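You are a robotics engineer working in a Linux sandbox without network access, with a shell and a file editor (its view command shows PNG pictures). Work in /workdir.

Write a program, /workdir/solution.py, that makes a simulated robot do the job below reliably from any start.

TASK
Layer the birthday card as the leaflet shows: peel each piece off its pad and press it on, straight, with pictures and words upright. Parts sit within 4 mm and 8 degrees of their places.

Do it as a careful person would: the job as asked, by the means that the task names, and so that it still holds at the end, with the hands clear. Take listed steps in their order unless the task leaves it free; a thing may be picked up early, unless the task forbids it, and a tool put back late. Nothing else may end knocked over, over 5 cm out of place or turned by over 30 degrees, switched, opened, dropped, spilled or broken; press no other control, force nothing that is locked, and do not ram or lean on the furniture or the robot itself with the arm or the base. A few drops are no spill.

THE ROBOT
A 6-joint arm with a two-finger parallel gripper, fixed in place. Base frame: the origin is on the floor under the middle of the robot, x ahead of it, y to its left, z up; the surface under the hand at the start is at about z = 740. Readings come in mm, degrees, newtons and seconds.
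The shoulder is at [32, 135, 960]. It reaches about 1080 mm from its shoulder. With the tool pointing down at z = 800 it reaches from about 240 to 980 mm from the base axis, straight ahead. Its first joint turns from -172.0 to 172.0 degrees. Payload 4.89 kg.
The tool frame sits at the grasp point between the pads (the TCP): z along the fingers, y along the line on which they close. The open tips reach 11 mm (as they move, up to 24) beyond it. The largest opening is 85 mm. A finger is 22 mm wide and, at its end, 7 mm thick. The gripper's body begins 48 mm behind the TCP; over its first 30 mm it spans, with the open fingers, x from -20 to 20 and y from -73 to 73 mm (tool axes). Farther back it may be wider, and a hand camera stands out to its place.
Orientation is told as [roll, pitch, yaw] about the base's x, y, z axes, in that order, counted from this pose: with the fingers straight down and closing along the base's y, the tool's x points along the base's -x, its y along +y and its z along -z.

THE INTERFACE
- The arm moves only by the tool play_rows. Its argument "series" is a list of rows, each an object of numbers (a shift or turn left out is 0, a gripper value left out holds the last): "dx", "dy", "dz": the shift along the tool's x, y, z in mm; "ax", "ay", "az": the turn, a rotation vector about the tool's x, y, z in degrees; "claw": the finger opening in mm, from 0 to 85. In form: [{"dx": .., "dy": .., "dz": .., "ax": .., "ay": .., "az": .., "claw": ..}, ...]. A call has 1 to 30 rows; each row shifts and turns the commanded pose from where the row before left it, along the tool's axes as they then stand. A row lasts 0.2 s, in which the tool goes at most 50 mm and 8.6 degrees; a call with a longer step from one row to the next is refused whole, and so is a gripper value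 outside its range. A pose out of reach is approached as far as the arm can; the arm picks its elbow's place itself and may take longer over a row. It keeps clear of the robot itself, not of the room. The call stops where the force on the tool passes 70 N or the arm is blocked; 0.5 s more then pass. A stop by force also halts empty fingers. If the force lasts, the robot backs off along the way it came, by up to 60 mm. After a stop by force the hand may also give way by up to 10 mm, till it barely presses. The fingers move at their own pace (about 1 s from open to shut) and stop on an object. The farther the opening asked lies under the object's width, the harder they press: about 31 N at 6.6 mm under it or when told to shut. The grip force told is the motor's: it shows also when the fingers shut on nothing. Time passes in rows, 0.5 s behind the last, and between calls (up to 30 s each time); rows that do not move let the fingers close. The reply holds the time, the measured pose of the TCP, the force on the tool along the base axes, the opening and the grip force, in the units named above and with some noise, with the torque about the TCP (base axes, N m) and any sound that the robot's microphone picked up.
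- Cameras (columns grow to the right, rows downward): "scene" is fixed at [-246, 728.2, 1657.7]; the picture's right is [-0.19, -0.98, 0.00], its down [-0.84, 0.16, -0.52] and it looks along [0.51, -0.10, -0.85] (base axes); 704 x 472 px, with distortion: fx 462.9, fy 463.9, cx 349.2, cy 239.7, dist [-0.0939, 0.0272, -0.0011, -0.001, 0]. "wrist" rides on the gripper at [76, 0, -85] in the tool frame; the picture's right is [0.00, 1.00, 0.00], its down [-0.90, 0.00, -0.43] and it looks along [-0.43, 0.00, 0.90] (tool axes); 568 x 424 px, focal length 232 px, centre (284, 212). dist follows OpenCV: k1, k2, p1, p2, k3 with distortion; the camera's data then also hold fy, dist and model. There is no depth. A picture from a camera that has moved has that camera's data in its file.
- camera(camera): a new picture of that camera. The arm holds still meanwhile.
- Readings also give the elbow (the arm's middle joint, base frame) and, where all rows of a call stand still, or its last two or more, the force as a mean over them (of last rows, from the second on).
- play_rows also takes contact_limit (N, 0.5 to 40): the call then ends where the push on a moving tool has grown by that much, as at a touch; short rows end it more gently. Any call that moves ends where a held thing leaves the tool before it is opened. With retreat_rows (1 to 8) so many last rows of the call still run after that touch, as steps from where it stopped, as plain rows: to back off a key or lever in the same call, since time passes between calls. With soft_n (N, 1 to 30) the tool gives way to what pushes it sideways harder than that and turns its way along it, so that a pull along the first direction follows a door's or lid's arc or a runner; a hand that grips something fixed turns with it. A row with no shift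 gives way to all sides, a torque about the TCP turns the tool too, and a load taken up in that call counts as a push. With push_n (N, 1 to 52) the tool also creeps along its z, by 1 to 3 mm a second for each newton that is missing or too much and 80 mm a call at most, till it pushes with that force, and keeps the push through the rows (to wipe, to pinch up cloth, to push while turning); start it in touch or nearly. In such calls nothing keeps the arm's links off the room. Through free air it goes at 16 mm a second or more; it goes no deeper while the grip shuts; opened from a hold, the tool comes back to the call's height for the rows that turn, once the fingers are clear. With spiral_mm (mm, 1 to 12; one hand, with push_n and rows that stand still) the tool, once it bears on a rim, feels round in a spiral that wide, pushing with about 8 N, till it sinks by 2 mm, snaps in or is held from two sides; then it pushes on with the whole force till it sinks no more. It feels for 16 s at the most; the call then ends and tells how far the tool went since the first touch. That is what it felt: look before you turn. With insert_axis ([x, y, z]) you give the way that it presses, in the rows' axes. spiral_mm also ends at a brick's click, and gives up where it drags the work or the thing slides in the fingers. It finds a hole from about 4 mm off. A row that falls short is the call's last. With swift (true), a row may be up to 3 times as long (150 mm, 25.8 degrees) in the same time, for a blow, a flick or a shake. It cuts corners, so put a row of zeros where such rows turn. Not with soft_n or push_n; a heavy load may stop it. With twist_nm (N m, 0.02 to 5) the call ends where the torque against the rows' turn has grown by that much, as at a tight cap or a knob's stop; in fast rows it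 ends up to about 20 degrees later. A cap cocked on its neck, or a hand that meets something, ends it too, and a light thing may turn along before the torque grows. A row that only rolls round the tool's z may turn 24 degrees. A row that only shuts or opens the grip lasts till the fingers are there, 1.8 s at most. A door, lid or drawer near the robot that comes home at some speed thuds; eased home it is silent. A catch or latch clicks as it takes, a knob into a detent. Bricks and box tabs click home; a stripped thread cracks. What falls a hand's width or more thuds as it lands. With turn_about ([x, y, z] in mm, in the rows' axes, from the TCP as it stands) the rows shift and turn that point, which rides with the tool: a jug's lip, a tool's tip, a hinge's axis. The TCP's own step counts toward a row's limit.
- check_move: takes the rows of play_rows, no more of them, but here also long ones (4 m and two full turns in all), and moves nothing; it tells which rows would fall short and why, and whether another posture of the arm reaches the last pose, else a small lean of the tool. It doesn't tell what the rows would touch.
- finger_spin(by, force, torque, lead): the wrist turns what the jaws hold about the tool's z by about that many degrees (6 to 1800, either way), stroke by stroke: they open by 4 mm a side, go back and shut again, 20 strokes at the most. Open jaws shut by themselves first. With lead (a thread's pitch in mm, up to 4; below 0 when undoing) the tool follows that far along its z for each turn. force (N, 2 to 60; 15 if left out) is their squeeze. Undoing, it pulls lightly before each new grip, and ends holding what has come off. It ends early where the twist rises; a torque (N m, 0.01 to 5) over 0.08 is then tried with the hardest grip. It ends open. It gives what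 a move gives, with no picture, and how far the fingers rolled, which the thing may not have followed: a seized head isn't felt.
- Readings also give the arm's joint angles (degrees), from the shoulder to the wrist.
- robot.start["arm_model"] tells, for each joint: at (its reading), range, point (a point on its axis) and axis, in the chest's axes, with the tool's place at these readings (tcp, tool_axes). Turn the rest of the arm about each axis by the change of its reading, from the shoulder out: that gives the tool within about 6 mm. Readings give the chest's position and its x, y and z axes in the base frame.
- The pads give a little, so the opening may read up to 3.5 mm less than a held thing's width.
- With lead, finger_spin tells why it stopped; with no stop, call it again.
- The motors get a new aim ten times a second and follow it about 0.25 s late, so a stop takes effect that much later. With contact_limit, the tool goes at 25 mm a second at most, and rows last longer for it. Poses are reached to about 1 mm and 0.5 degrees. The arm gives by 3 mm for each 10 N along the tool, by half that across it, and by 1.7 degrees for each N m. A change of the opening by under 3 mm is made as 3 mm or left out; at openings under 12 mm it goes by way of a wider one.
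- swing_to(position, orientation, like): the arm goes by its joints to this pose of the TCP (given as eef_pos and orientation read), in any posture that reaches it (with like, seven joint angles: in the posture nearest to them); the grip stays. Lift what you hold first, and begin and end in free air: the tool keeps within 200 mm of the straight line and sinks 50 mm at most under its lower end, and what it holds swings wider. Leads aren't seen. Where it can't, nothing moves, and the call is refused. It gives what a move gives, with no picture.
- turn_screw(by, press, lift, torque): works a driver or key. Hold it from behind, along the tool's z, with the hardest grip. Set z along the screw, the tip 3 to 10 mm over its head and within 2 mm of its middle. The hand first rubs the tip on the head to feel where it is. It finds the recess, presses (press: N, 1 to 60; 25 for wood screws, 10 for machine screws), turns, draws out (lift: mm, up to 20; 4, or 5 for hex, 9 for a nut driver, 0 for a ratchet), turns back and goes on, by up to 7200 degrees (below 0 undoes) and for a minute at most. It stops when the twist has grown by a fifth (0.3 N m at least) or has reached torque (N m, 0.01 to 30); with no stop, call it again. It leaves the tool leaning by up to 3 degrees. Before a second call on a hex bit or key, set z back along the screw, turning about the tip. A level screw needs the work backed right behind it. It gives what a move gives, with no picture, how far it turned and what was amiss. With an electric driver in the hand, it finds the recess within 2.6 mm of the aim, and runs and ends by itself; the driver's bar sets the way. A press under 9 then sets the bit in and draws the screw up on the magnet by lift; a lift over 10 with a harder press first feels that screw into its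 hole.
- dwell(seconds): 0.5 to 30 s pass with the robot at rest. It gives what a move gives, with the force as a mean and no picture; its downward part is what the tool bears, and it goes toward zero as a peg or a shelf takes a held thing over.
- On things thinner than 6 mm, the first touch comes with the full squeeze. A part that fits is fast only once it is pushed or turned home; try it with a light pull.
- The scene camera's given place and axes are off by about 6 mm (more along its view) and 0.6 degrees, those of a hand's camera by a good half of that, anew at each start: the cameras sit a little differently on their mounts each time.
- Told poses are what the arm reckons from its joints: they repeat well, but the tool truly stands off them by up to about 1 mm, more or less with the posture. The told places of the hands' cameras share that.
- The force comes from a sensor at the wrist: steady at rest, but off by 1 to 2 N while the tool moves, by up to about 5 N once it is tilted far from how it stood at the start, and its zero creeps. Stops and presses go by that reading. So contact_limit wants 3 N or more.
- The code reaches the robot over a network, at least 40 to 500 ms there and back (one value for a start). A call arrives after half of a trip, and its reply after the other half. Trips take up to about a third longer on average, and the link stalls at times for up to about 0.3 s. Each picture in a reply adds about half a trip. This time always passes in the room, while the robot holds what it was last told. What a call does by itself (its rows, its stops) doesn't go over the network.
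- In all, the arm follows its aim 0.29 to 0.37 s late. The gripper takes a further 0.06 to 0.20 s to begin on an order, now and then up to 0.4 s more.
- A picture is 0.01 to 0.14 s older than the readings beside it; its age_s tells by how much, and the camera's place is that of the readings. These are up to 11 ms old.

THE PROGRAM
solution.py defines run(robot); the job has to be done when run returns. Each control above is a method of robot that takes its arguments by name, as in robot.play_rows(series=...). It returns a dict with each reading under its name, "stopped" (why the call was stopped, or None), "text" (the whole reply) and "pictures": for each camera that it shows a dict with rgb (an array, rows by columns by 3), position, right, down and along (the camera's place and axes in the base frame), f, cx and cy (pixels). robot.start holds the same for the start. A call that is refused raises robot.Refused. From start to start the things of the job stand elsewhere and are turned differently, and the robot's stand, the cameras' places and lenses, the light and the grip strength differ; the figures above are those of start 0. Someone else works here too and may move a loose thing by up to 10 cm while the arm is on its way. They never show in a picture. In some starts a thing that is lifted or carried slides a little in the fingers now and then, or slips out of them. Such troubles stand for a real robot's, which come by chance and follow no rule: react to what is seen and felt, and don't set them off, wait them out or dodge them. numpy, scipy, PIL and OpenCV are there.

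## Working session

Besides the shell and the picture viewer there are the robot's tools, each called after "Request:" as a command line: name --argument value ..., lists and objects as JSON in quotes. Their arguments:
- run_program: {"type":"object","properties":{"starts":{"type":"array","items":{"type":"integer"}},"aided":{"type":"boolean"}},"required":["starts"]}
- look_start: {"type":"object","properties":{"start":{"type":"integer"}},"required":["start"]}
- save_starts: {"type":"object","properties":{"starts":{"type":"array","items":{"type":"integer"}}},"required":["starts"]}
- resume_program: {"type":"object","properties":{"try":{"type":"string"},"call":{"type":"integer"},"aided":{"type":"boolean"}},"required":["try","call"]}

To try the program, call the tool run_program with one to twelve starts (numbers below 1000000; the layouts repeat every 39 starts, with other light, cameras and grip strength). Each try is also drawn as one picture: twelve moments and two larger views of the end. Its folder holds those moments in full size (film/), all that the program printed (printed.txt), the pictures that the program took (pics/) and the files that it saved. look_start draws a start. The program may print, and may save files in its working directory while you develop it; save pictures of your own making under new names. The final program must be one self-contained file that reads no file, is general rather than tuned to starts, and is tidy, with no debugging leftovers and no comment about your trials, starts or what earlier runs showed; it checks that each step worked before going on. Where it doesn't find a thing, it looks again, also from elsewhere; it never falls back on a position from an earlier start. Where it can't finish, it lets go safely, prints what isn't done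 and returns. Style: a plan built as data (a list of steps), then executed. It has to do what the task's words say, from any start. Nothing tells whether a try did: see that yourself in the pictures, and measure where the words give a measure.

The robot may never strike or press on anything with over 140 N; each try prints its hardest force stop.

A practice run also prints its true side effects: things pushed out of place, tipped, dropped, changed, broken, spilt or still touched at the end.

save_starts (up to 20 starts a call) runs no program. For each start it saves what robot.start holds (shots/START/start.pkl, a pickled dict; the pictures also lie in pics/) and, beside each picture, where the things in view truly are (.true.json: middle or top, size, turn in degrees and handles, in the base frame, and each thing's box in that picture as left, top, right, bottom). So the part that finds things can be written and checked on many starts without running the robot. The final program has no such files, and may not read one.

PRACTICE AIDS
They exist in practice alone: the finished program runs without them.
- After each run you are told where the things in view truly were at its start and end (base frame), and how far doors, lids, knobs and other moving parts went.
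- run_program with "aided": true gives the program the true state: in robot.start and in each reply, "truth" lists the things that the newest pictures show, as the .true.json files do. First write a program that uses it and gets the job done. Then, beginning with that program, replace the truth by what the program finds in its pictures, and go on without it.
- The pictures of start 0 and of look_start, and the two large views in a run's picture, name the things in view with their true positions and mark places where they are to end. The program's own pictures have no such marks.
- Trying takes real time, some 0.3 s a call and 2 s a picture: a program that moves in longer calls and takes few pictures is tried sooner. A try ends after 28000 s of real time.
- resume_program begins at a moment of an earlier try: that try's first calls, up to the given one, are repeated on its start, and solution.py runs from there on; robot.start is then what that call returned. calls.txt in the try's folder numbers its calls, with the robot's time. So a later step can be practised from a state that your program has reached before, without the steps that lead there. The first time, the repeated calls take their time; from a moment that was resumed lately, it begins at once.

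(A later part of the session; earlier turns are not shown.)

```bash
cd /workdir && sed -n 1000,1431p tmp/final4.py
```

```text
    def grasps(self, part, pose, leans=(0,)):
        """The holds on a part at this pose, as deep as the ground lets them; a stray gets extra depth."""
        failed = part.failed_holds if pose is part.pose else ()
        extra = 0.0 if self.on_pad(part) else 2.5
        square = [hold for hold in holds(part.kind, leans)
                  if max(self.wrist_turn(frame.axes @ hold.axes) for frame in (pose, self.card)) < 115]
        for hold in square + [hold.levelled(pose) for hold in square if pose.slope > 3]:
            tips, closing = hold.tips(pose.at, pose.axes, hold.opening), pose.axes @ hold.axes[:, 1]
            lack = max(-extra, (self.ground(tips, part) - tips[:, 2]).max())
            doubt = min(1.3, np.degrees(np.arcsin(abs(closing[2]))) / 8)
            doubt += 2 * sum(abs(closing @ way) > 0.9 for way in failed)
            yield replace(hold, at=hold.at + lack * pose.axes[2], spare=hold.spare - lack - doubt)

    def choose_hold(self, part):
        """The plainest hold in reach that is deep enough, else the deepest."""
        pose, refused = part.pose, []
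        enough = min(1.0, 0.2 + pose.slope / 8)
        for hold in sorted(self.grasps(part, pose, LEANS), key=lambda hold: -min(hold.spare, enough)):
            at, axes = hold.tool(pose.at, pose.axes)
            if hold.spare < -1.5 - 2 * len(part.failed_holds):
                break
            if not any(np.allclose(axes, other) for other in refused):
                if self.arm.reaches(self.above(at, axes, hold.width), axes):
                    return hold
                refused.append(axes)
        raise Trouble("the fingers can't get at it")

    def handy(self, part, pose):
        return any(hold.spare >= 0 for hold in self.grasps(part, pose))

    def way_out(self, part, angle):
        """The poses of a part that slides straight on until it is handy or lies much flatter, or None."""
        kind, start = part.kind, part.pose
        underside = spatial(kind.cover() * (1 - 5 / kind.size)) - kind.face * UP
        step, path, easy = 4 * turn(UP, start.yaw + angle)[:, 0], [start], 0
        while easy < 2:
            pose = replace(path[-1], at=path[-1].at + step)
            points = pose.world(underside) + step / 2
            if len(path) > 26 or (self.ground(points, part) - points[:, 2]).max() > 1.2:
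                return None
            path.append(min(pose, self.resting(part, kind, pose), key=lambda pose: pose.at[2]))
            easy = easy + 1 if path[-1].slope < start.slope - 12 or self.handy(part, path[-1]) else 0
        return path

    def pushes(self, part):
        """Ways out that shut fingers can push a part along: the path, the tips' start and their heading."""
        kind = part.kind
        for angle in (0, 90, 180, 270):
            length, width = np.roll(kind.size, angle // 90)
            topples = abs((part.pose.axes @ turn(UP, angle))[2, 0]) > 0.57
            path, heading = not topples and self.way_out(part, angle), part.pose.yaw + angle
            for aside, side in product(np.arange(0, max(10, 0.3 * width), 2), (1, -1)) if path else ():
                rear = turn(UP, angle) @ [-length / 2, side * aside, 0.7 * (kind.height - kind.face)]
                start = Pose(Pose(part.pose.world(rear), heading).world([-PUSH_RUN_UP, 0]), heading)
                sole = start.world(lattice(12, 8, 4))
                level = max(self.ground(sole + pose.at - part.pose.at, part).max() for pose in path) + 0.9
                if all(pose.world(rear)[2] > level + 1.8 for pose in path[:-2]):
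                    yield path, np.r_[start.at[:2], level], heading
                    break

    def push_clear(self, part):
        """Pushes a part that lies awkwardly by its edge to where the fingers can get at it."""
        arm = self.arm
        for _ in range(3):
            if self.handy(part, part.pose):
                return
            for path, start, heading in sorted(self.pushes(part), key=lambda push: len(push[0])):
                turns = [turn(UP, heading + flip) @ FINGERS_DOWN for flip in (0, 180)]
                axes = min(turns, key=self.wrist_turn)
                at = start + tip_reach(0) * UP
                far = distance(path[0].at, path[-1].at) + PUSH_RUN_UP - FINGER_WIDTH / 2
                end = at + far * turn(UP, heading)[:, 0]
                if all(arm.reaches(self.above(point, axes, 0), axes) for point in (at, end)):
                    break
            else:
                return
            self.travel(self.above(at, axes, 0), axes, claw=0)
            if arm.move(at, step=3.0, rest=1, limit=PUSH_FORCE):
                arm.lift(2)
            arm.settle(at)
            arm.move([*end[:2], arm.at[2]], step=2.5, limit=PUSH_FORCE)
            part.pose, part.failed_holds = path[-1], ()
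            arm.move(arm.at - 3 * (end - at) / far, step=2.5)
            self.rise()
            self.locate(part)

    def retrieve(self, part):
        """Puts a part that has strayed back on a pad, from where it can be taken squarely."""
        pads = self.free_pads(part, part.front)
        if not pads or self.on_pad(part):
            return
        points = part.pose.world(part.kind.cover()) - part.kind.face * UP
        beneath = [other for other in self.parts if other.stage > Stage.LOOSE
                   and np.abs(points[:, 2] - other.pose.at[2]).max() < 1.5
                   and within(other.pose.local(points), other.kind.size).any()]
        other = min(beneath, key=lambda other: distance(other.pose.at, part.pose.at), default=None)
        catch = other and next(iter(self.free_pads(part, MAT)), None)
        edge = other and part.pose.local(other.pose.at)[:2] + [0, other.kind.size[1] / 2]
        self.peel(part)
        if catch:
            self.strip(part, catch, edge)
        self.hover(part, Pose(min((pad.at for pad in pads), key=np.linalg.norm), self.card.yaw))
        self.let_go()
        if catch:
            self.find_card()
        self.locate(part)

    def strip(self, part, pad, edge):
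        """Skims the held part over a mat's pad, which catches by this edge whatever sticks under it."""
        arm = self.arm
        self.hover(part, Pose(pad.world([0, -PAD_SHARE * MAT.size[1] / 2 - 12] - edge), pad.yaw))
        held = self.in_hand()
        lowest = min(held.at[2] - part.kind.face, self.hold.tips(held.at, held.axes, 0)[:, 2].min())
        arm.lift(self.card.at[2] + PAD_TOP + 0.7 - lowest, step=4.0, rest=1)
        arm.move(arm.at + 28 * pad.axes[:, 1], step=2.0, limit=STRIP_FORCE)
        self.rise()

    def peel(self, part):
        """Takes a part by its edges and lifts it off what it lies on."""
        arm = self.arm
        self.hold = hold = self.choose_hold(part)
        at, axes = hold.tool(part.pose.at, part.pose.axes)
        part.failed_holds += (axes[:, 1],)
        self.travel(self.above(at, axes, hold.width), axes, claw=hold.opening)
        arm.move(at + (part.kind.height + part.kind.depth + 3) * UP, step=8.0)
        if arm.approach(at) > part.kind.depth + 1.2:
            raise Trouble("a finger came down on something")
        arm.shut_on(hold.width, deeper=MAT.height)
        if self.on_card(part):
            self.work_loose(part)
        arm.holding = True
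        self.rise()
        if not arm.grips():
            raise Trouble("it stayed behind")
        part.failed_holds = ()

    def work_loose(self, part):
        """Slides a gripped part to where there is most room, since its glue may have taken."""
        arm, pose = self.arm, part.pose
        points = np.r_[pose.world(part.kind.cover()) - part.kind.face * UP,
                       self.hold.tips(pose.at, pose.axes, self.hold.width)]

        def overlap(way):
            return sum(np.maximum(self.ground(points + far * way, part) - points[:, 2] - 1, 0).sum()
                       for far in (4, 8, 12))

        way = min((turn(UP, self.card.yaw + angle)[:, 0] for angle in (90, 270, 0, 180)), key=overlap)
        arm.move(arm.at + 7 * way + 0.4 * UP, step=1.0)
        part.pose = replace(pose, at=pose.at + 7 * way)
        arm.lift(6, step=2.0, rest=1)
        card = fit_card([self.view()], self.card, (8.0, 1.5), (5.0, 5.0, 3.0, 20.0))
        if card and card.at[2] > self.card.at[2] + 3:
            arm.lift(-6, step=2.0)
            raise Trouble("it sticks to the card")

    def hover(self, part, pose):
        """Brings the held part over a pose."""
        at, axes = self.hold.tool(pose.at, pose.axes)
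        try:
            self.travel(self.above(at, axes, self.hold.width), axes, step=20.0)
        finally:
            part.pose = self.in_hand()
        if not self.arm.grips():
            raise Trouble("it slipped out of the fingers")

    def turn_up(self, part):
        """Puts a part that lies face down on a free pad, and turns it over from there."""
        for _ in range(6):
            if not part.face_down:
                return
            pad = min(self.free_pads(part), key=lambda pad: distance(self.card.local(pad.at), TURNING_SPOT))
            if distance(part.pose.at, pad.at) < 4:
                self.tip_over(part)
            else:
                self.peel(part)
                self.hover(part, Pose(pad.at, self.card.yaw - part.kind.grips[0].turn))
                self.let_go()
            self.locate(part)
        raise Trouble("it keeps landing face down")

    def tip_over(self, part):
        """Grips a part leaning one way, and lets it go over bare board leaning far the other way."""
        arm, width = self.arm, part.kind.grips[0].width

        def leaning(middle, lean):
            """The tool's pose with this point just inside the fingertips' corner."""
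            axes = turn(UP, self.card.yaw + 180) @ FINGERS_DOWN @ turn([0, 1, 0], lean)
            return middle - axes @ [5 - FINGER_WIDTH / 2, 0, tip_reach(width) - 5], axes

        at, axes = leaning(np.r_[part.pose.at[:2], self.card.at[2] + PAD_TOP + 6.7], -42)
        self.travel(*leaning(part.pose.at + 80 * UP, 0), claw=width + 10)
        arm.move(at + 25 * UP, axes, rest=1)
        arm.move(at, step=3.0, limit=2 * TOUCH_FORCE)
        arm.settle(at)
        arm.shut_on(width)
        arm.holding = True
        arm.lift(50, step=8.0)
        at, axes = leaning(self.card.world([*BARE_SPOT, BOARD_TOP + 20]), 75)
        part.pose, part.face_down = Pose(self.card.world(BARE_SPOT), part.pose.yaw), False
        try:
            arm.move(at + 50 * UP, axes, rest=1)
            arm.move(at, step=3.0, limit=TOUCH_FORCE + 1)
        finally:
            arm.holding = False
            arm.claw(width + 10)
            arm.lift(60, step=10.0)
            arm.move(*leaning(part.pose.at + 100 * UP, 0))

    def carry(self, part):
        """Brings the held part over its place. Takes it back if it has slid or the card has gone."""
        source = part.pose
        self.hover(part, self.place(part))
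        view = self.view()
        card_there = self.follow_card(view)
        if card_there and (not self.has_slid(view, part) or part.taken_back):
            return
        part.taken_back = True
        self.hover(part, source)
        self.let_go()
        self.over_card(part)
        raise Trouble("it slid in the fingers" if card_there else "the card wasn't where it had been")

    def has_slid(self, view, part):
        """Whether the held part shows clearly shifted or turned between the fingers."""
        score, pose = self.between_fingers(view, part, part.pose, 0.68)
        slide = (pose.at - part.pose.at) @ np.cross(UP, self.arm.axes[:, 1])
        twist = wrap(pose.yaw - part.pose.yaw)
        return score > CONFIRMED and (abs(slide) > MAX_SLIDE or abs(twist) > MAX_TURN)

    def lower(self, part):
        """Sinks until the part touches down or the fingertips are just clear of the layer below."""
        arm, hold, place = self.arm, self.hold, self.place(part)
        at, axes = hold.tool(place.at, place.axes)
        tips = hold.tips(place.at, place.axes, hold.width)
        at = at + max(0.0, (self.ground(tips, part) + TIP_GAP - tips[:, 2]).max()) * UP
        if distance(at, arm.at) > 3:
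            self.travel(self.above(at, axes, hold.width), axes)
        part.pose = place
        arm.move(at + 5 * UP, axes, step=5.0, rest=1)
        arm.approach(at)
        if not arm.grips():
            raise Trouble("it slipped out of the fingers")

    def release(self, part):
        """Lets go, backs off and looks that the part lies in its place, not on a finger."""
        arm, hold, down = self.arm, self.hold, self.arm.measured()[0]
        arm.holding, part.stage = False, Stage.LAID
        for _ in range(5):
            arm.claw(hold.width + RELEASE_GAP)
            self.rise()
            view = self.view()
            self.follow_card(view)
            score, pose = self.between_fingers(view, part, self.place(part), 0.85)
            if score > CONFIRMED and self.fits(part, pose):
                part.pose = pose
                return
            held_score, held = self.between_fingers(view, part, self.in_hand(), 0.68)
            if held_score < max(score, 0.35) or distance(held.at, self.in_hand().at) > 7:
                if self.in_place(part):
                    return
                raise Trouble("it doesn't lie in its place")
            arm.move(down + UP, step=4.0)
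            arm.claw(hold.width - SQUEEZE)
        raise Trouble("it clings to a finger")

    def inspect(self, part):
        """Looks that an upset part is in its place, face up. If its sides look alike, its height tells."""
        if part.upset and not self.in_place(part):
            raise Trouble("it doesn't lie in its place")
        if not (part.upset and part.front.back and len(part.sides) == 1):
            return
        foot = Pose(self.card.world(part.place[:2]), self.card.yaw)
        views = [self.look(foot.world([x, 0]), foot.yaw + 90, 170, 70) for x in (-90, 90)]
        card = fit_card(views, self.card, doubts=(5.0, 5.0, 3.0, 5.0)) or self.card
        height = bulk_level(views, part.kind, foot) - card.at[2]
        part.face_down = height > 0.53 * part.kind.height
        if part.face_down:
            raise Trouble("it lies face down")

    def fingertip_on(self, part):
        """The tool's pose with one fingertip on a part, and room for the other."""
        top = part.pose.at + (part.kind.height - part.kind.face) * UP

        def crowding(choice):
            axes, span = choice
            points = top + span + spatial(lattice(12, 8, 4)) @ axes.T
            return max(-3.0, self.ground(points, part).max() - top[2])

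        turns = [turn(UP, self.card.yaw + yaw) @ FINGERS_DOWN for yaw in (0, 90)]
        axes, span = min(((axes, side * (PRESS_OPENING + FINGER_THICKNESS) * axes[:, 1])
                          for axes in turns for side in (1, -1)), key=crowding)
        return top + span / 2 + tip_reach(PRESS_OPENING) * UP, axes

    def press(self, part):
        """Presses the top of a stack with a fingertip, until it stays put as the finger leaves it."""
        if part.riders:
            return
        for _ in range(6):
            at, axes = self.fingertip_on(part)
            at = at - PRESS_OFFSET * axes[:, 0]
            self.travel(self.above(at, axes, PRESS_OPENING), axes, claw=PRESS_OPENING)
            touch = self.arm.press(at)
            self.rise()
            view = self.view()
            self.follow_card(view)
            score, pose = self.between_fingers(view, part, part.pose, 0.9)
            shift = distance(pose.at, part.pose.at) if score > CONFIRMED else np.inf
            if shift < 1.8 or view.washes_out(part.kind):
                return
            if shift < 5:
                part.pose = pose
            else:
                self.arm.rub(touch)
        raise Trouble("it doesn't stay down")

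    def over_card(self, part):
        """A view of a part's place with an end of the card; the card is sought anew if it is gone."""
        x, y, level = part.place
        for height in (max(150, 3.3 * part.kind.radius), 230):
            aim = [x or min(0.0, 0.46 * height - 98), y, level]
            view = self.look(self.card.world(aim), self.card.yaw + part.kind.grips[0].turn, height, 70)
            if self.follow_card(view):
                return view
            self.find_card()
        raise Trouble("the card's edges don't show")

    def in_place(self, part):
        """Looks from above whether a part lies in its place."""
        kind, view = part.looks, self.over_card(part)
        score, pose = self.recognise(view, kind, self.place(part), 20, taken=self.twins(part))
        if score > CONFIRMED and self.fits(part, pose):
            part.pose = pose
            return True
        return view.washes_out(kind)

    def confirm(self, part):
        """Looks that a part still lies in its place after the press."""
        if not self.in_place(part):
            raise Trouble("it doesn't lie in its place")
        self.reopen()
        part.stage = Stage.PRESSED

    def review(self, part):
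        """Takes a last look at the top of a stack; if it has shifted, the stack is gone through again."""
        part.stage = Stage.DONE
        if not part.layers and not self.in_place(part):
            self.struck |= {other for other in self.parts if part in (other, *other.layers)}
            self.reopen()

    def let_go(self):
        """Sets down what the fingers may hold and lifts them clear of the kit."""
        arm, raised = self.arm, self.arm.holding
        arm.holding = False
        if arm.grips():
            if raised:
                arm.feel(self.card.at[2] + TABLE_TOP + tip_reach(arm.reading["opening"]))
            arm.claw(min(85.0, arm.reading["opening"] + RELEASE_GAP + 2))
        if self.card:
            self.rise()

    def withdraw(self):
        """Brings the empty hand high over the card's middle."""
        self.let_go()
        self.arm.move([*(self.card or self.arm).at[:2], max(self.arm.at[2], TABLE_Z + 220)])


# The plan.

TRIES = 6


@dataclass(frozen=True)
class Step:
    """An action of the job; one on a part is due until the part is at the stage that it serves."""
    action: Callable
    part: Part = None
    serves: Stage = None

    @property
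    def due(self):
        return self.part is not None and self.part.stage < self.serves


def make_plan(job):
    laying = (Job.locate, Job.push_clear, Job.turn_up, Job.retrieve,
              Job.peel, Job.carry, Job.lower, Job.release)
    fixing = (Job.inspect, Job.press, Job.confirm)
    plan = [Step(Job.find_card), Step(Job.calibrate), Step(Job.survey)]
    for part in job.parts:
        plan += [Step(action, part, Stage.LAID) for action in laying]
        plan += [Step(action, part, Stage.PRESSED) for action in fixing]
    return plan + [Step(Job.review, part, Stage.DONE) for part in job.parts]


def first_due(plan):
    return next((index for index, step in enumerate(plan) if step.due), len(plan))


def successor(plan, index):
    """The step after this one, or the first that is due if that serves another part or stage."""
    step, first = plan[index], first_due(plan)
    under_way = first <= index and (plan[first].part, plan[first].serves) == (step.part, step.serves)
    return index + 1 if under_way or not step.part else first


def execute(job, plan):
    """Takes the steps in order. A part whose step fails is begun again, a few times at the most."""
    index, failures = 0, Counter()
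    while index < len(plan) and TRIES not in failures.values():
        step, part = plan[index], plan[index].part
        try:
            step.action(job, *([part] if part else []))
            index = successor(plan, index)
        except (Trouble, job.robot.Refused) as trouble:
            print(f"{step.action.__name__} failed on {part or 'the kit'}: {trouble}")
            failures[part] += 1
            if part:
                part.stage = Stage.LOOSE
            job.let_go()
            index = first_due(plan) if part else 0


def run(robot):
    job = Job(robot)
    try:
        execute(job, make_plan(job))
        job.withdraw()
    except (Trouble, robot.Refused) as trouble:
        print(f"The hand could not get clear: {trouble}")
    left = [str(part) for part in job.parts if part.stage < Stage.PRESSED]
    print("Not done: " + "; ".join(left) if left else "The card is finished.")
```

Request:
run_program --starts '[4018,4025,4027,4030,4031,4033]' --aided false

```text
start 4018: the program ran to its end; ended at 651 s after 429 calls; force stops 0; side effects: none; picture: runs/093_start4018/film.png
truly, at the start (base frame, mm): floral mat middle [145.0, 788.0, 766.0], turned -45.0 degrees; dandelion tile middle [216.0, 859.0, 766.0], turned -45.0 degrees; floral mat middle [87.0, 846.0, 766.0], turned -45.0 degrees; dandelion tile middle [158.0, 917.0, 766.0], turned -45.0 degrees; floral mat middle [29.0, 904.0, 766.0], turned -45.0 degrees; dandelion tile middle [100.0, 975.0, 766.0], turned -45.0 degrees; mug topper middle [519.0, 555.0, 766.0], turned -45.0 degrees; purple butterfly topper middle [463.0, 612.0, 766.0], turned -45.0 degrees; yellow butterfly topper middle [576.0, 499.0, 766.0], turned -45.0 degrees; champagne foil strip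 middle [329.0, 831.0, 766.0], turned -45.0 degrees; sentiment strip middle [435.0, 725.0, 766.0], turned -45.0 degrees; paper rose middle [392.0, 541.0, 769.0], turned -45.0 degrees; paper rose middle [435.0, 499.0, 769.0], turned -45.0 degrees; resin bow middle [491.0, 442.0, 768.0], turned -45.0 degrees; penciled card blank middle [279.0, 675.0, 760.0], turned -45.0 degrees; card making board middle [318.0, 714.0, 752.0], turned -45.0 degrees
truly, at the end (base frame, mm): floral mat middle [329.0, 644.0, 763.0], turned -45.0 degrees; dandelion tile middle [327.0, 645.0, 767.0], turned -46.0 degrees; floral mat middle [288.0, 683.0, 763.0], turned -45.0 degrees; dandelion tile middle [289.0, 684.0, 767.0], turned -45.0 degrees; floral mat middle [248.0, 724.0, 763.0], turned -45.0 degrees; dandelion tile middle [249.0, 723.0, 767.0], turned -45.0 degrees; mug topper middle [288.0, 684.0, 771.0], turned -46.0 degrees; purple butterfly topper middle [244.0, 719.0, 771.0], turned -46.0 degrees; yellow butterfly topper middle [324.0, 640.0, 771.0], turned -45.0 degrees; champagne foil strip middle [250.0, 646.0, 763.0], turned -45.0 degrees; sentiment strip middle [250.0, 647.0, 767.0], turned -45.0 degrees; paper rose middle [199.0, 698.0, 765.0], turned -45.0 degrees; paper rose middle [302.0, 595.0, 765.0], turned -46.0 degrees; resin bow middle [315.0, 712.0, 765.0], turned -45.0 degrees; penciled card blank middle [280.0, 675.0, 760.0], turned -45.0 degrees; card making board middle [318.0, 714.0, 752.0], turned -45.0 degrees
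The card is finished.

start 4025: the program ran to its end; ended at 635 s after 435 calls; force stops 0; side effects: none; picture: runs/093_start4025/film.png
truly, at the start (base frame, mm): floral mat middle [74.0, 788.0, 766.0], turned -45.0 degrees; dandelion tile middle [145.0, 859.0, 766.0], turned -45.0 degrees; floral mat middle [16.0, 846.0, 766.0], turned -45.0 degrees; dandelion tile middle [87.0, 917.0, 766.0], turned -45.0 degrees; floral mat middle [-42.0, 904.0, 766.0], turned -45.0 degrees; dandelion tile middle [29.0, 975.0, 766.0], turned -45.0 degrees; mug topper middle [449.0, 555.0, 766.0], turned -45.0 degrees; purple butterfly topper middle [392.0, 612.0, 766.0], turned -45.0 degrees; yellow butterfly topper middle [506.0, 499.0, 766.0], turned -45.0 degrees; champagne foil strip middle [258.0, 831.0, 766.0], turned -45.0 degrees; sentiment strip middle [364.0, 725.0, 766.0], turned -45.0 degrees; paper rose middle [322.0, 541.0, 769.0], turned -45.0 degrees; paper rose middle [364.0, 499.0, 769.0], turned -45.0 degrees; resin bow middle [421.0, 442.0, 768.0], turned -45.0 degrees; penciled card blank middle [209.0, 675.0, 760.0], turned -45.0 degrees; card making board middle [247.0, 714.0, 752.0], turned -45.0 degrees
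truly, at the end (base frame, mm): floral mat middle [257.0, 644.0, 763.0], turned -45.0 degrees; dandelion tile middle [257.0, 644.0, 767.0], turned -45.0 degrees; floral mat middle [217.0, 683.0, 763.0], turned -45.0 degrees; dandelion tile middle [217.0, 683.0, 767.0], turned -45.0 degrees; floral mat middle [178.0, 724.0, 763.0], turned -45.0 degrees; dandelion tile middle [178.0, 724.0, 767.0], turned -45.0 degrees; mug topper middle [217.0, 684.0, 771.0], turned -45.0 degrees; purple butterfly topper middle [173.0, 719.0, 771.0], turned -46.0 degrees; yellow butterfly topper middle [252.0, 640.0, 771.0], turned -46.0 degrees; champagne foil strip middle [179.0, 646.0, 763.0], turned -45.0 degrees; sentiment strip middle [179.0, 645.0, 767.0], turned -45.0 degrees; paper rose middle [128.0, 697.0, 765.0], turned -46.0 degrees; paper rose middle [231.0, 594.0, 765.0], turned -45.0 degrees; resin bow middle [245.0, 712.0, 765.0], turned -45.0 degrees; penciled card blank middle [208.0, 675.0, 760.0], turned -45.0 degrees; card making board middle [248.0, 714.0, 752.0], turned -45.0 degrees
The card is finished.

start 4027: the program ran to its end; ended at 716 s after 461 calls; force stops 0; side effects: none; picture: runs/093_start4027/film.png
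truly, at the start (base frame, mm): floral mat middle [216.0, 788.0, 766.0], turned -45.0 degrees; dandelion tile middle [286.0, 859.0, 766.0], turned -45.0 degrees; floral mat middle [158.0, 846.0, 766.0], turned -45.0 degrees; dandelion tile middle [228.0, 917.0, 766.0], turned -45.0 degrees; floral mat middle [100.0, 904.0, 766.0], turned -45.0 degrees; dandelion tile middle [170.0, 975.0, 766.0], turned -45.0 degrees; mug topper middle [590.0, 555.0, 766.0], turned -45.0 degrees; purple butterfly topper middle [534.0, 612.0, 766.0], turned -45.0 degrees; yellow butterfly topper middle [647.0, 499.0, 766.0], turned -45.0 degrees; champagne foil strip middle [400.0, 831.0, 766.0], turned -45.0 degrees; sentiment strip middle [506.0, 725.0, 766.0], turned -45.0 degrees; paper rose middle [463.0, 541.0, 769.0], turned -45.0 degrees; paper rose middle [506.0, 499.0, 769.0], turned -45.0 degrees; resin bow middle [562.0, 442.0, 768.0], turned -45.0 degrees
truly, at the end (base frame, mm): floral mat middle [399.0, 646.0, 763.0], turned -45.0 degrees; dandelion tile middle [399.0, 646.0, 767.0], turned -45.0 degrees; floral mat middle [360.0, 685.0, 763.0], turned -45.0 degrees; dandelion tile middle [360.0, 685.0, 767.0], turned -45.0 degrees; floral mat middle [319.0, 725.0, 763.0], turned -44.0 degrees; dandelion tile middle [317.0, 725.0, 767.0], turned -45.0 degrees; mug topper middle [359.0, 685.0, 771.0], turned -46.0 degrees; purple butterfly topper middle [316.0, 720.0, 771.0], turned -44.0 degrees; yellow butterfly topper middle [395.0, 640.0, 771.0], turned -43.0 degrees; champagne foil strip middle [322.0, 647.0, 763.0], turned -45.0 degrees; sentiment strip middle [322.0, 647.0, 767.0], turned -45.0 degrees; paper rose middle [270.0, 699.0, 765.0], turned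 -46.0 degrees; paper rose middle [374.0, 595.0, 765.0], turned -46.0 degrees; resin bow middle [385.0, 714.0, 765.0], turned -45.0 degrees; penciled card blank middle [350.0, 676.0, 760.0], turned -45.0 degrees; card making board middle [389.0, 714.0, 752.0], turned -45.0 degrees
The card is finished.

start 4030: the program ran to its end; ended at 668 s after 413 calls; force stops 0; side effects: none; picture: runs/093_start4030/film.png
truly, at the start (base frame, mm): floral mat middle [145.0, 718.0, 766.0], turned -45.0 degrees; dandelion tile middle [216.0, 788.0, 766.0], turned -45.0 degrees; floral mat middle [87.0, 776.0, 766.0], turned -45.0 degrees; dandelion tile middle [158.0, 846.0, 766.0], turned -45.0 degrees; floral mat middle [29.0, 834.0, 766.0], turned -45.0 degrees; dandelion tile middle [100.0, 904.0, 766.0], turned -45.0 degrees; mug topper middle [519.0, 484.0, 766.0], turned -45.0 degrees; purple butterfly topper middle [463.0, 541.0, 766.0], turned -45.0 degrees; yellow butterfly topper middle [576.0, 428.0, 766.0], turned -45.0 degrees; champagne foil strip middle [329.0, 760.0, 766.0], turned -45.0 degrees; sentiment strip middle [435.0, 654.0, 766.0], turned -45.0 degrees; paper rose middle [392.0, 470.0, 769.0], turned -45.0 degrees; paper rose middle [435.0, 428.0, 769.0], turned -45.0 degrees; resin bow middle [491.0, 371.0, 768.0], turned -45.0 degrees
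truly, at the end (base frame, mm): floral mat middle [329.0, 574.0, 763.0], turned -45.0 degrees; dandelion tile middle [329.0, 575.0, 767.0], turned -45.0 degrees; floral mat middle [289.0, 614.0, 763.0], turned -45.0 degrees; dandelion tile middle [289.0, 613.0, 767.0], turned -45.0 degrees; floral mat middle [249.0, 653.0, 763.0], turned -45.0 degrees; dandelion tile middle [250.0, 653.0, 767.0], turned -45.0 degrees; mug topper middle [288.0, 615.0, 771.0], turned -46.0 degrees; purple butterfly topper middle [245.0, 649.0, 771.0], turned -45.0 degrees; yellow butterfly topper middle [325.0, 570.0, 771.0], turned -45.0 degrees; champagne foil strip middle [251.0, 576.0, 763.0], turned -45.0 degrees; sentiment strip middle [251.0, 576.0, 767.0], turned -45.0 degrees; paper rose middle [200.0, 627.0, 765.0], turned -46.0 degrees; paper rose middle [303.0, 524.0, 765.0], turned -46.0 degrees; resin bow middle [316.0, 641.0, 765.0], turned -46.0 degrees; penciled card blank middle [280.0, 605.0, 760.0], turned -45.0 degrees; card making board middle [318.0, 643.0, 752.0], turned -45.0 degrees
The card is finished.

start 4031: the program ran to its end; ended at 604 s after 428 calls; force stops 0; side effects: none; picture: runs/093_start4031/film.png
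truly, at the start (base frame, mm): floral mat middle [145.0, 788.0, 766.0], turned -45.0 degrees; dandelion tile middle [216.0, 859.0, 766.0], turned -45.0 degrees; floral mat middle [87.0, 846.0, 766.0], turned -45.0 degrees; dandelion tile middle [158.0, 917.0, 766.0], turned -45.0 degrees; floral mat middle [29.0, 904.0, 766.0], turned -45.0 degrees; dandelion tile middle [100.0, 975.0, 766.0], turned -45.0 degrees; mug topper middle [519.0, 555.0, 766.0], turned -45.0 degrees; purple butterfly topper middle [463.0, 612.0, 766.0], turned -45.0 degrees; yellow butterfly topper middle [576.0, 499.0, 766.0], turned -45.0 degrees; champagne foil strip middle [329.0, 831.0, 766.0], turned -45.0 degrees; sentiment strip middle [435.0, 725.0, 766.0], turned -45.0 degrees; paper rose middle [392.0, 541.0, 769.0], turned -45.0 degrees; paper rose middle [435.0, 499.0, 769.0], turned -45.0 degrees; resin bow middle [491.0, 442.0, 768.0], turned -45.0 degrees; penciled card blank middle [279.0, 675.0, 760.0], turned -45.0 degrees; card making board middle [318.0, 714.0, 752.0], turned -45.0 degrees
truly, at the end (base frame, mm): floral mat middle [327.0, 644.0, 763.0], turned -45.0 degrees; dandelion tile middle [328.0, 644.0, 767.0], turned -45.0 degrees; floral mat middle [287.0, 684.0, 763.0], turned -45.0 degrees; dandelion tile middle [287.0, 684.0, 767.0], turned -44.0 degrees; floral mat middle [247.0, 723.0, 763.0], turned -45.0 degrees; dandelion tile middle [247.0, 723.0, 767.0], turned -45.0 degrees; mug topper middle [287.0, 685.0, 771.0], turned -46.0 degrees; purple butterfly topper middle [243.0, 720.0, 771.0], turned -45.0 degrees; yellow butterfly topper middle [323.0, 641.0, 771.0], turned -45.0 degrees; champagne foil strip middle [250.0, 647.0, 763.0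], turned -45.0 degrees; sentiment strip middle [250.0, 647.0, 767.0], turned -45.0 degrees; paper rose middle [199.0, 698.0, 765.0], turned -45.0 degrees; paper rose middle [301.0, 596.0, 765.0], turned -45.0 degrees; resin bow middle [316.0, 712.0, 765.0], turned -45.0 degrees; penciled card blank middle [279.0, 675.0, 760.0], turned -45.0 degrees; card making board middle [318.0, 714.0, 752.0], turned -45.0 degrees
The card is finished.

start 4033: the program ran to its end; ended at 654 s after 408 calls; force stops 0; side effects: none; picture: runs/093_start4033/film.png
truly, at the start (base frame, mm): floral mat middle [560.0, 505.0, 766.0], turned -90.0 degrees; dandelion tile middle [660.0, 505.0, 766.0], turned -90.0 degrees; floral mat middle [560.0, 587.0, 766.0], turned -90.0 degrees; dandelion tile middle [660.0, 587.0, 766.0], turned -90.0 degrees; floral mat middle [560.0, 669.0, 766.0], turned -90.0 degrees; dandelion tile middle [660.0, 669.0, 766.0], turned -90.0 degrees; mug topper middle [660.0, 75.0, 766.0], turned -90.0 degrees; purple butterfly topper middle [660.0, 155.0, 766.0], turned -90.0 degrees; yellow butterfly topper middle [660.0, -5.0, 766.0], turned -90.0 degrees; champagne foil strip middle [720.0, 405.0, 766.0], turned -90.0 degrees; sentiment strip middle [720.0, 255.0, 766.0], turned -90.0 degrees; paper rose middle [560.0, 155.0, 769.0], turned -90.0 degrees; paper rose middle [560.0, 95.0, 769.0], turned -90.0 degrees; resin bow middle [560.0, 15.0, 768.0], turned -90.0 degrees; penciled card blank middle [575.0, 330.0, 760.0], turned -90.0 degrees; card making board middle [630.0, 330.0, 752.0], turned -90.0 degrees
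truly, at the end (base frame, mm): floral mat middle [588.0, 273.0, 763.0], turned -90.0 degrees; dandelion tile middle [589.0, 274.0, 767.0], turned -90.0 degrees; floral mat middle [588.0, 330.0, 763.0], turned -90.0 degrees; dandelion tile middle [588.0, 331.0, 767.0], turned -90.0 degrees; floral mat middle [587.0, 385.0, 763.0], turned -90.0 degrees; dandelion tile middle [588.0, 386.0, 767.0], turned -89.0 degrees; mug topper middle [588.0, 330.0, 771.0], turned -91.0 degrees; purple butterfly topper middle [582.0, 387.0, 771.0], turned -90.0 degrees; yellow butterfly topper middle [581.0, 275.0, 771.0], turned -90.0 degrees; champagne foil strip middle [535.0, 330.0, 763.0], turned -90.0 degrees; sentiment strip middle [535.0, 329.0, 767.0], turned -90.0 degrees; paper rose middle [535.0, 403.0, 765.0], turned -91.0 degrees; paper rose middle [534.0, 257.0, 765.0], turned -91.0 degrees; resin bow middle [627.0, 330.0, 765.0], turned -90.0 degrees; penciled card blank middle [575.0, 330.0, 760.0], turned -90.0 degrees; card making board middle [630.0, 330.0, 752.0], turned -90.0 degrees
The card is finished.
```

```bash
cd /workdir && cat tmp/meas.py; md5sum solution.py
```

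```text
"""stdin lines: start cardx cardy cardyaw then 14x (x y z yaw) in the reply's order"""
import sys,numpy as np
P=[(56,12,763),(56,12,767),(0,12,763),(0,12,767),(-56,12,763),(-56,12,767),(0,12,771),(-56,6,771),(56,6,771),(0,-41,763),(0,-41,767),(-73,-41,765),(73,-41,765),(0,52,765)]
for l in sys.stdin:
    v=np.array(l.replace(',',' ').split(),float); a=np.radians(v[3]); R=np.array([[np.cos(a),-np.sin(a)],[np.sin(a),np.cos(a)]]); q=v[4:].reshape(14,4); p=np.array(P)
    e=np.linalg.norm((q[:,:2]-v[1:3])@R-p[:,:2],axis=1); y=np.abs((q[:,3]-v[3]+180)%360-180)
    print(int(v[0]),'worst mm %.1f (#%d) deg %.0f (#%d) dz %.0f'%(e.max(),e.argmax(),y.max(),y.argmax(),np.abs(q[:,2]-p[:,2]).max()))
8c71cc70e6382fb3ea416f54f783e056  solution.py
```

```bash
cd /workdir && python tmp/meas.py <<'EOF' | tee -a tmp/final4_results.txt
4018 280 675 -45  329 644 763 -45  327 645 767 -46  288 683 763 -45  289 684 767 -45  248 724 763 -45  249 723 767 -45  288 684 771 -46  244 719 771 -46  324 640 771 -45  250 646 763 -45  250 647 767 -45  199 698 765 -45  302 595 765 -46  315 712 765 -45
4025 208 675 -45  257 644 763 -45  257 644 767 -45  217 683 763 -45  217 683 767 -45  178 724 763 -45  178 724 767 -45  217 684 771 -45  173 719 771 -46  252 640 771 -46  179 646 763 -45  179 645 767 -45  128 697 765 -46  231 594 765 -45  245 712 765 -45
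4027 350 676 -45  399 646 763 -45  399 646 767 -45  360 685 763 -45  360 685 767 -45  319 725 763 -44  317 725 767 -45  359 685 771 -46  316 720 771 -44  395 640 771 -43  322 647 763 -45  322 647 767 -45  270 699 765 -46  374 595 765 -46  385 714 765 -45
4030 280 605 -45  329 574 763 -45  329 575 767 -45  289 614 763 -45  289 613 767 -45  249 653 763 -45  250 653 767 -45  288 615 771 -46  245 649 771 -45  325 570 771 -45  251 576 763 -45  251 576 767 -45  200 627 765 -46  303 524 765 -46  316 641 765 -46
4031 279 675 -45  327 644 763 -45  328 644 767 -45  287 684 763 -45  287 684 767 -44  247 723 763 -45  247 723 767 -45  287 685 771 -46  243 720 771 -45  323 641 771 -45  250 647 763 -45  250 647 767 -45  199 698 765 -45  301 596 765 -45  316 712 765 -45
4033 575 330 -90  588 273 763 -90  589 274 767 -90  588 330 763 -90  588 331 767 -90  587 385 763 -90  588 386 767 -89  588 330 771 -91  582 387 771 -90  581 275 771 -90  535 330 763 -90  535 329 767 -90  535 403 765 -91  534 257 765 -91  627 330 765 -90
EOF
grep -H . runs/08[89]_*/printed.txt runs/093_*/printed.txt | grep -v "card is finished"
```

```text
4018 worst mm 1.8 (#13) deg 1 (#1) dz 0
4025 worst mm 1.4 (#4) deg 1 (#7) dz 0
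4027 worst mm 2.2 (#13) deg 2 (#8) dz 0
4030 worst mm 1.6 (#6) deg 1 (#6) dz 0
4031 worst mm 1.7 (#12) deg 1 (#3) dz 0
4033 worst mm 2.0 (#1) deg 1 (#5) dz 0
runs/088_start3025/printed.txt:carry failed on the rose for (-73, -41): it slid in the fingers
runs/088_start3032/printed.txt:carry failed on the floral mat for (56, 12): it slipped out of the fingers
runs/088_start3032/printed.txt:retrieve failed on the floral mat for (56, 12): it slipped out of the fingers
runs/089_start3035/printed.txt:carry failed on the floral mat for (-56, 12): it slipped out of the fingers
```

View /workdir/runs/093_start4031/film.png

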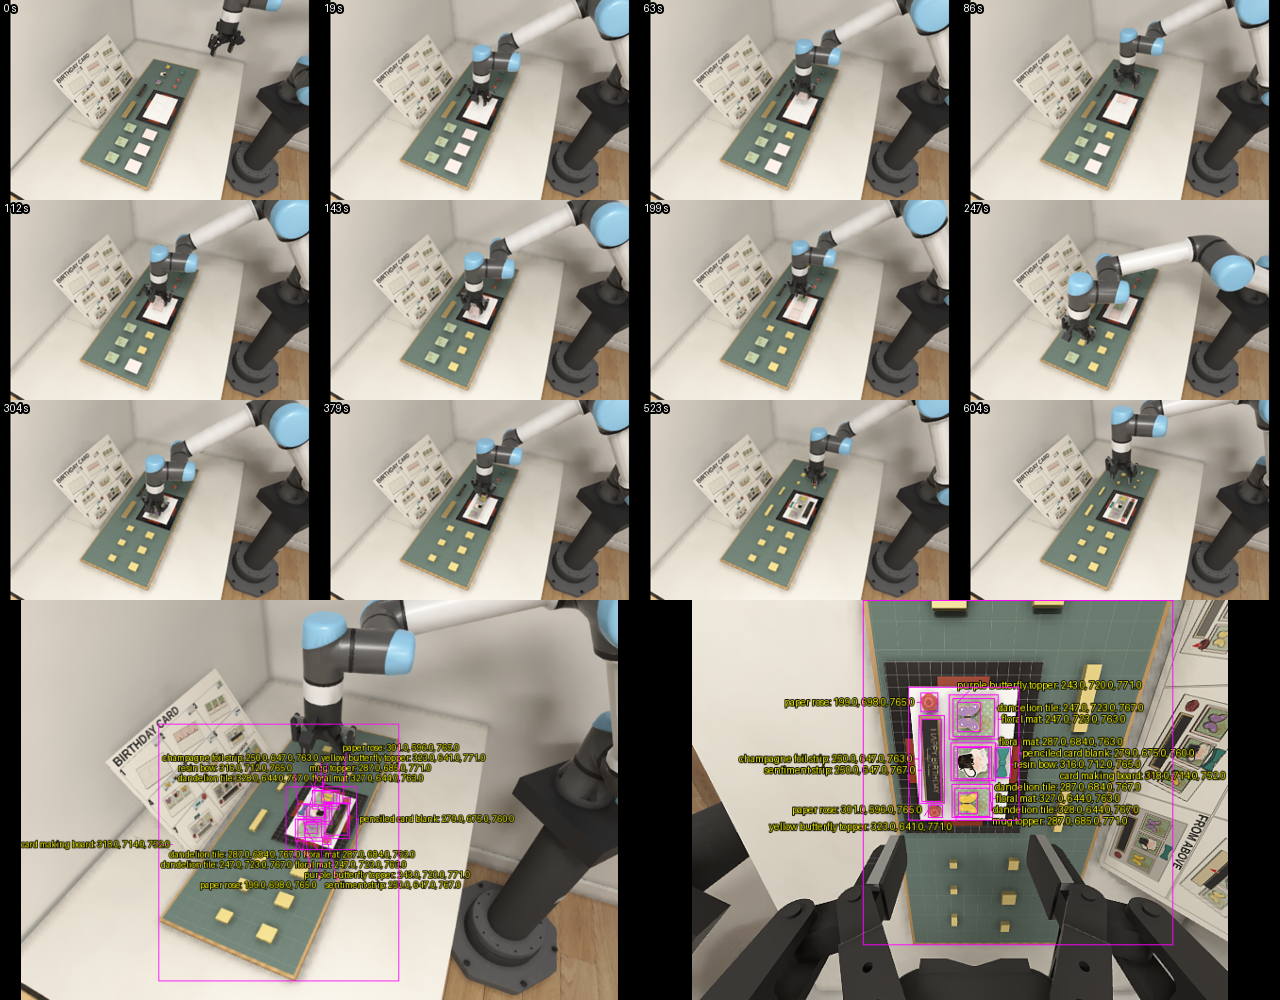

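View /workdir/runs/093_start4027/film.png

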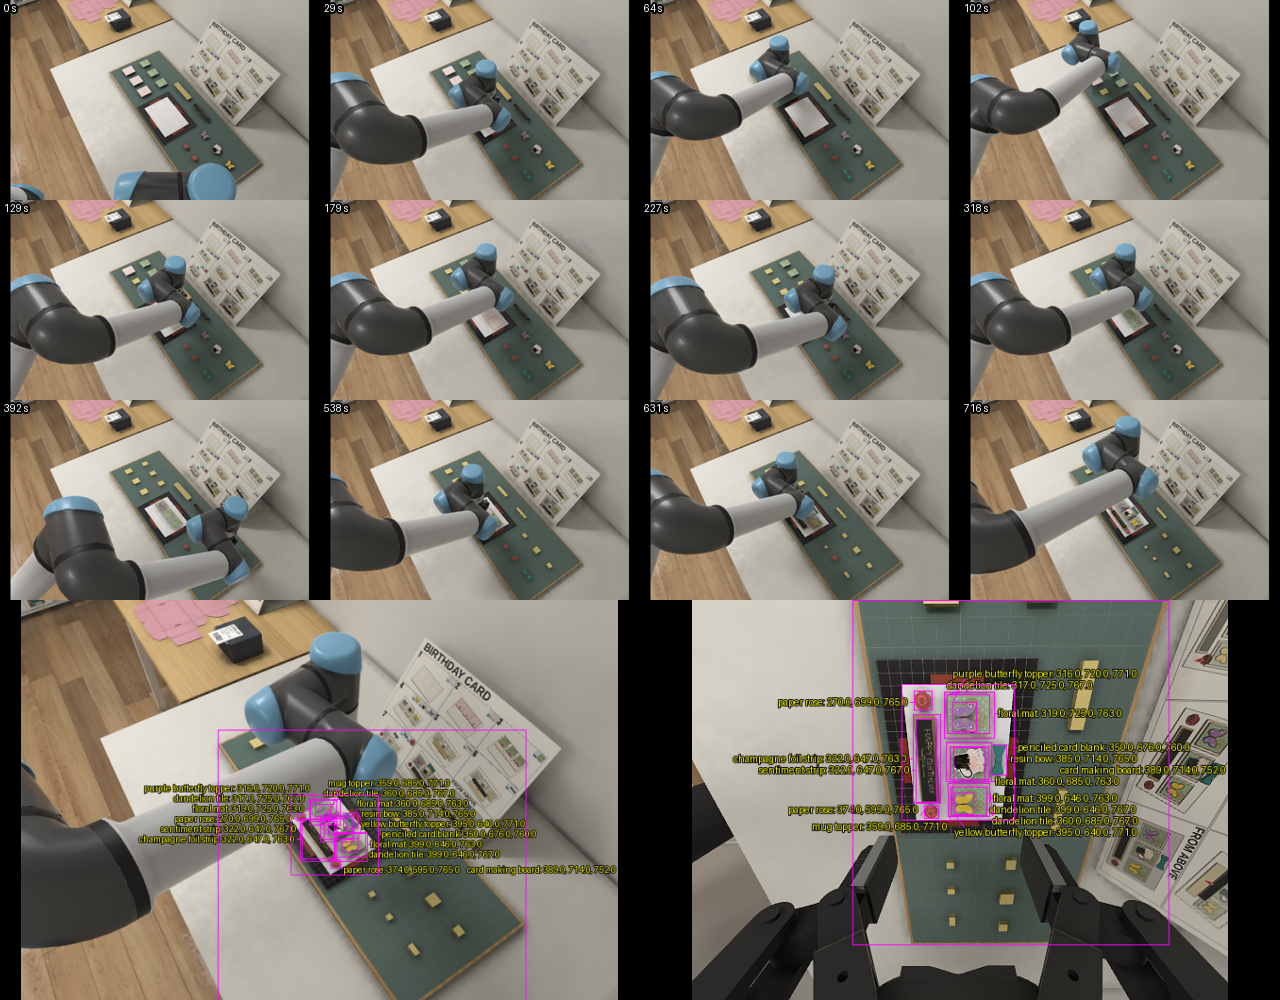

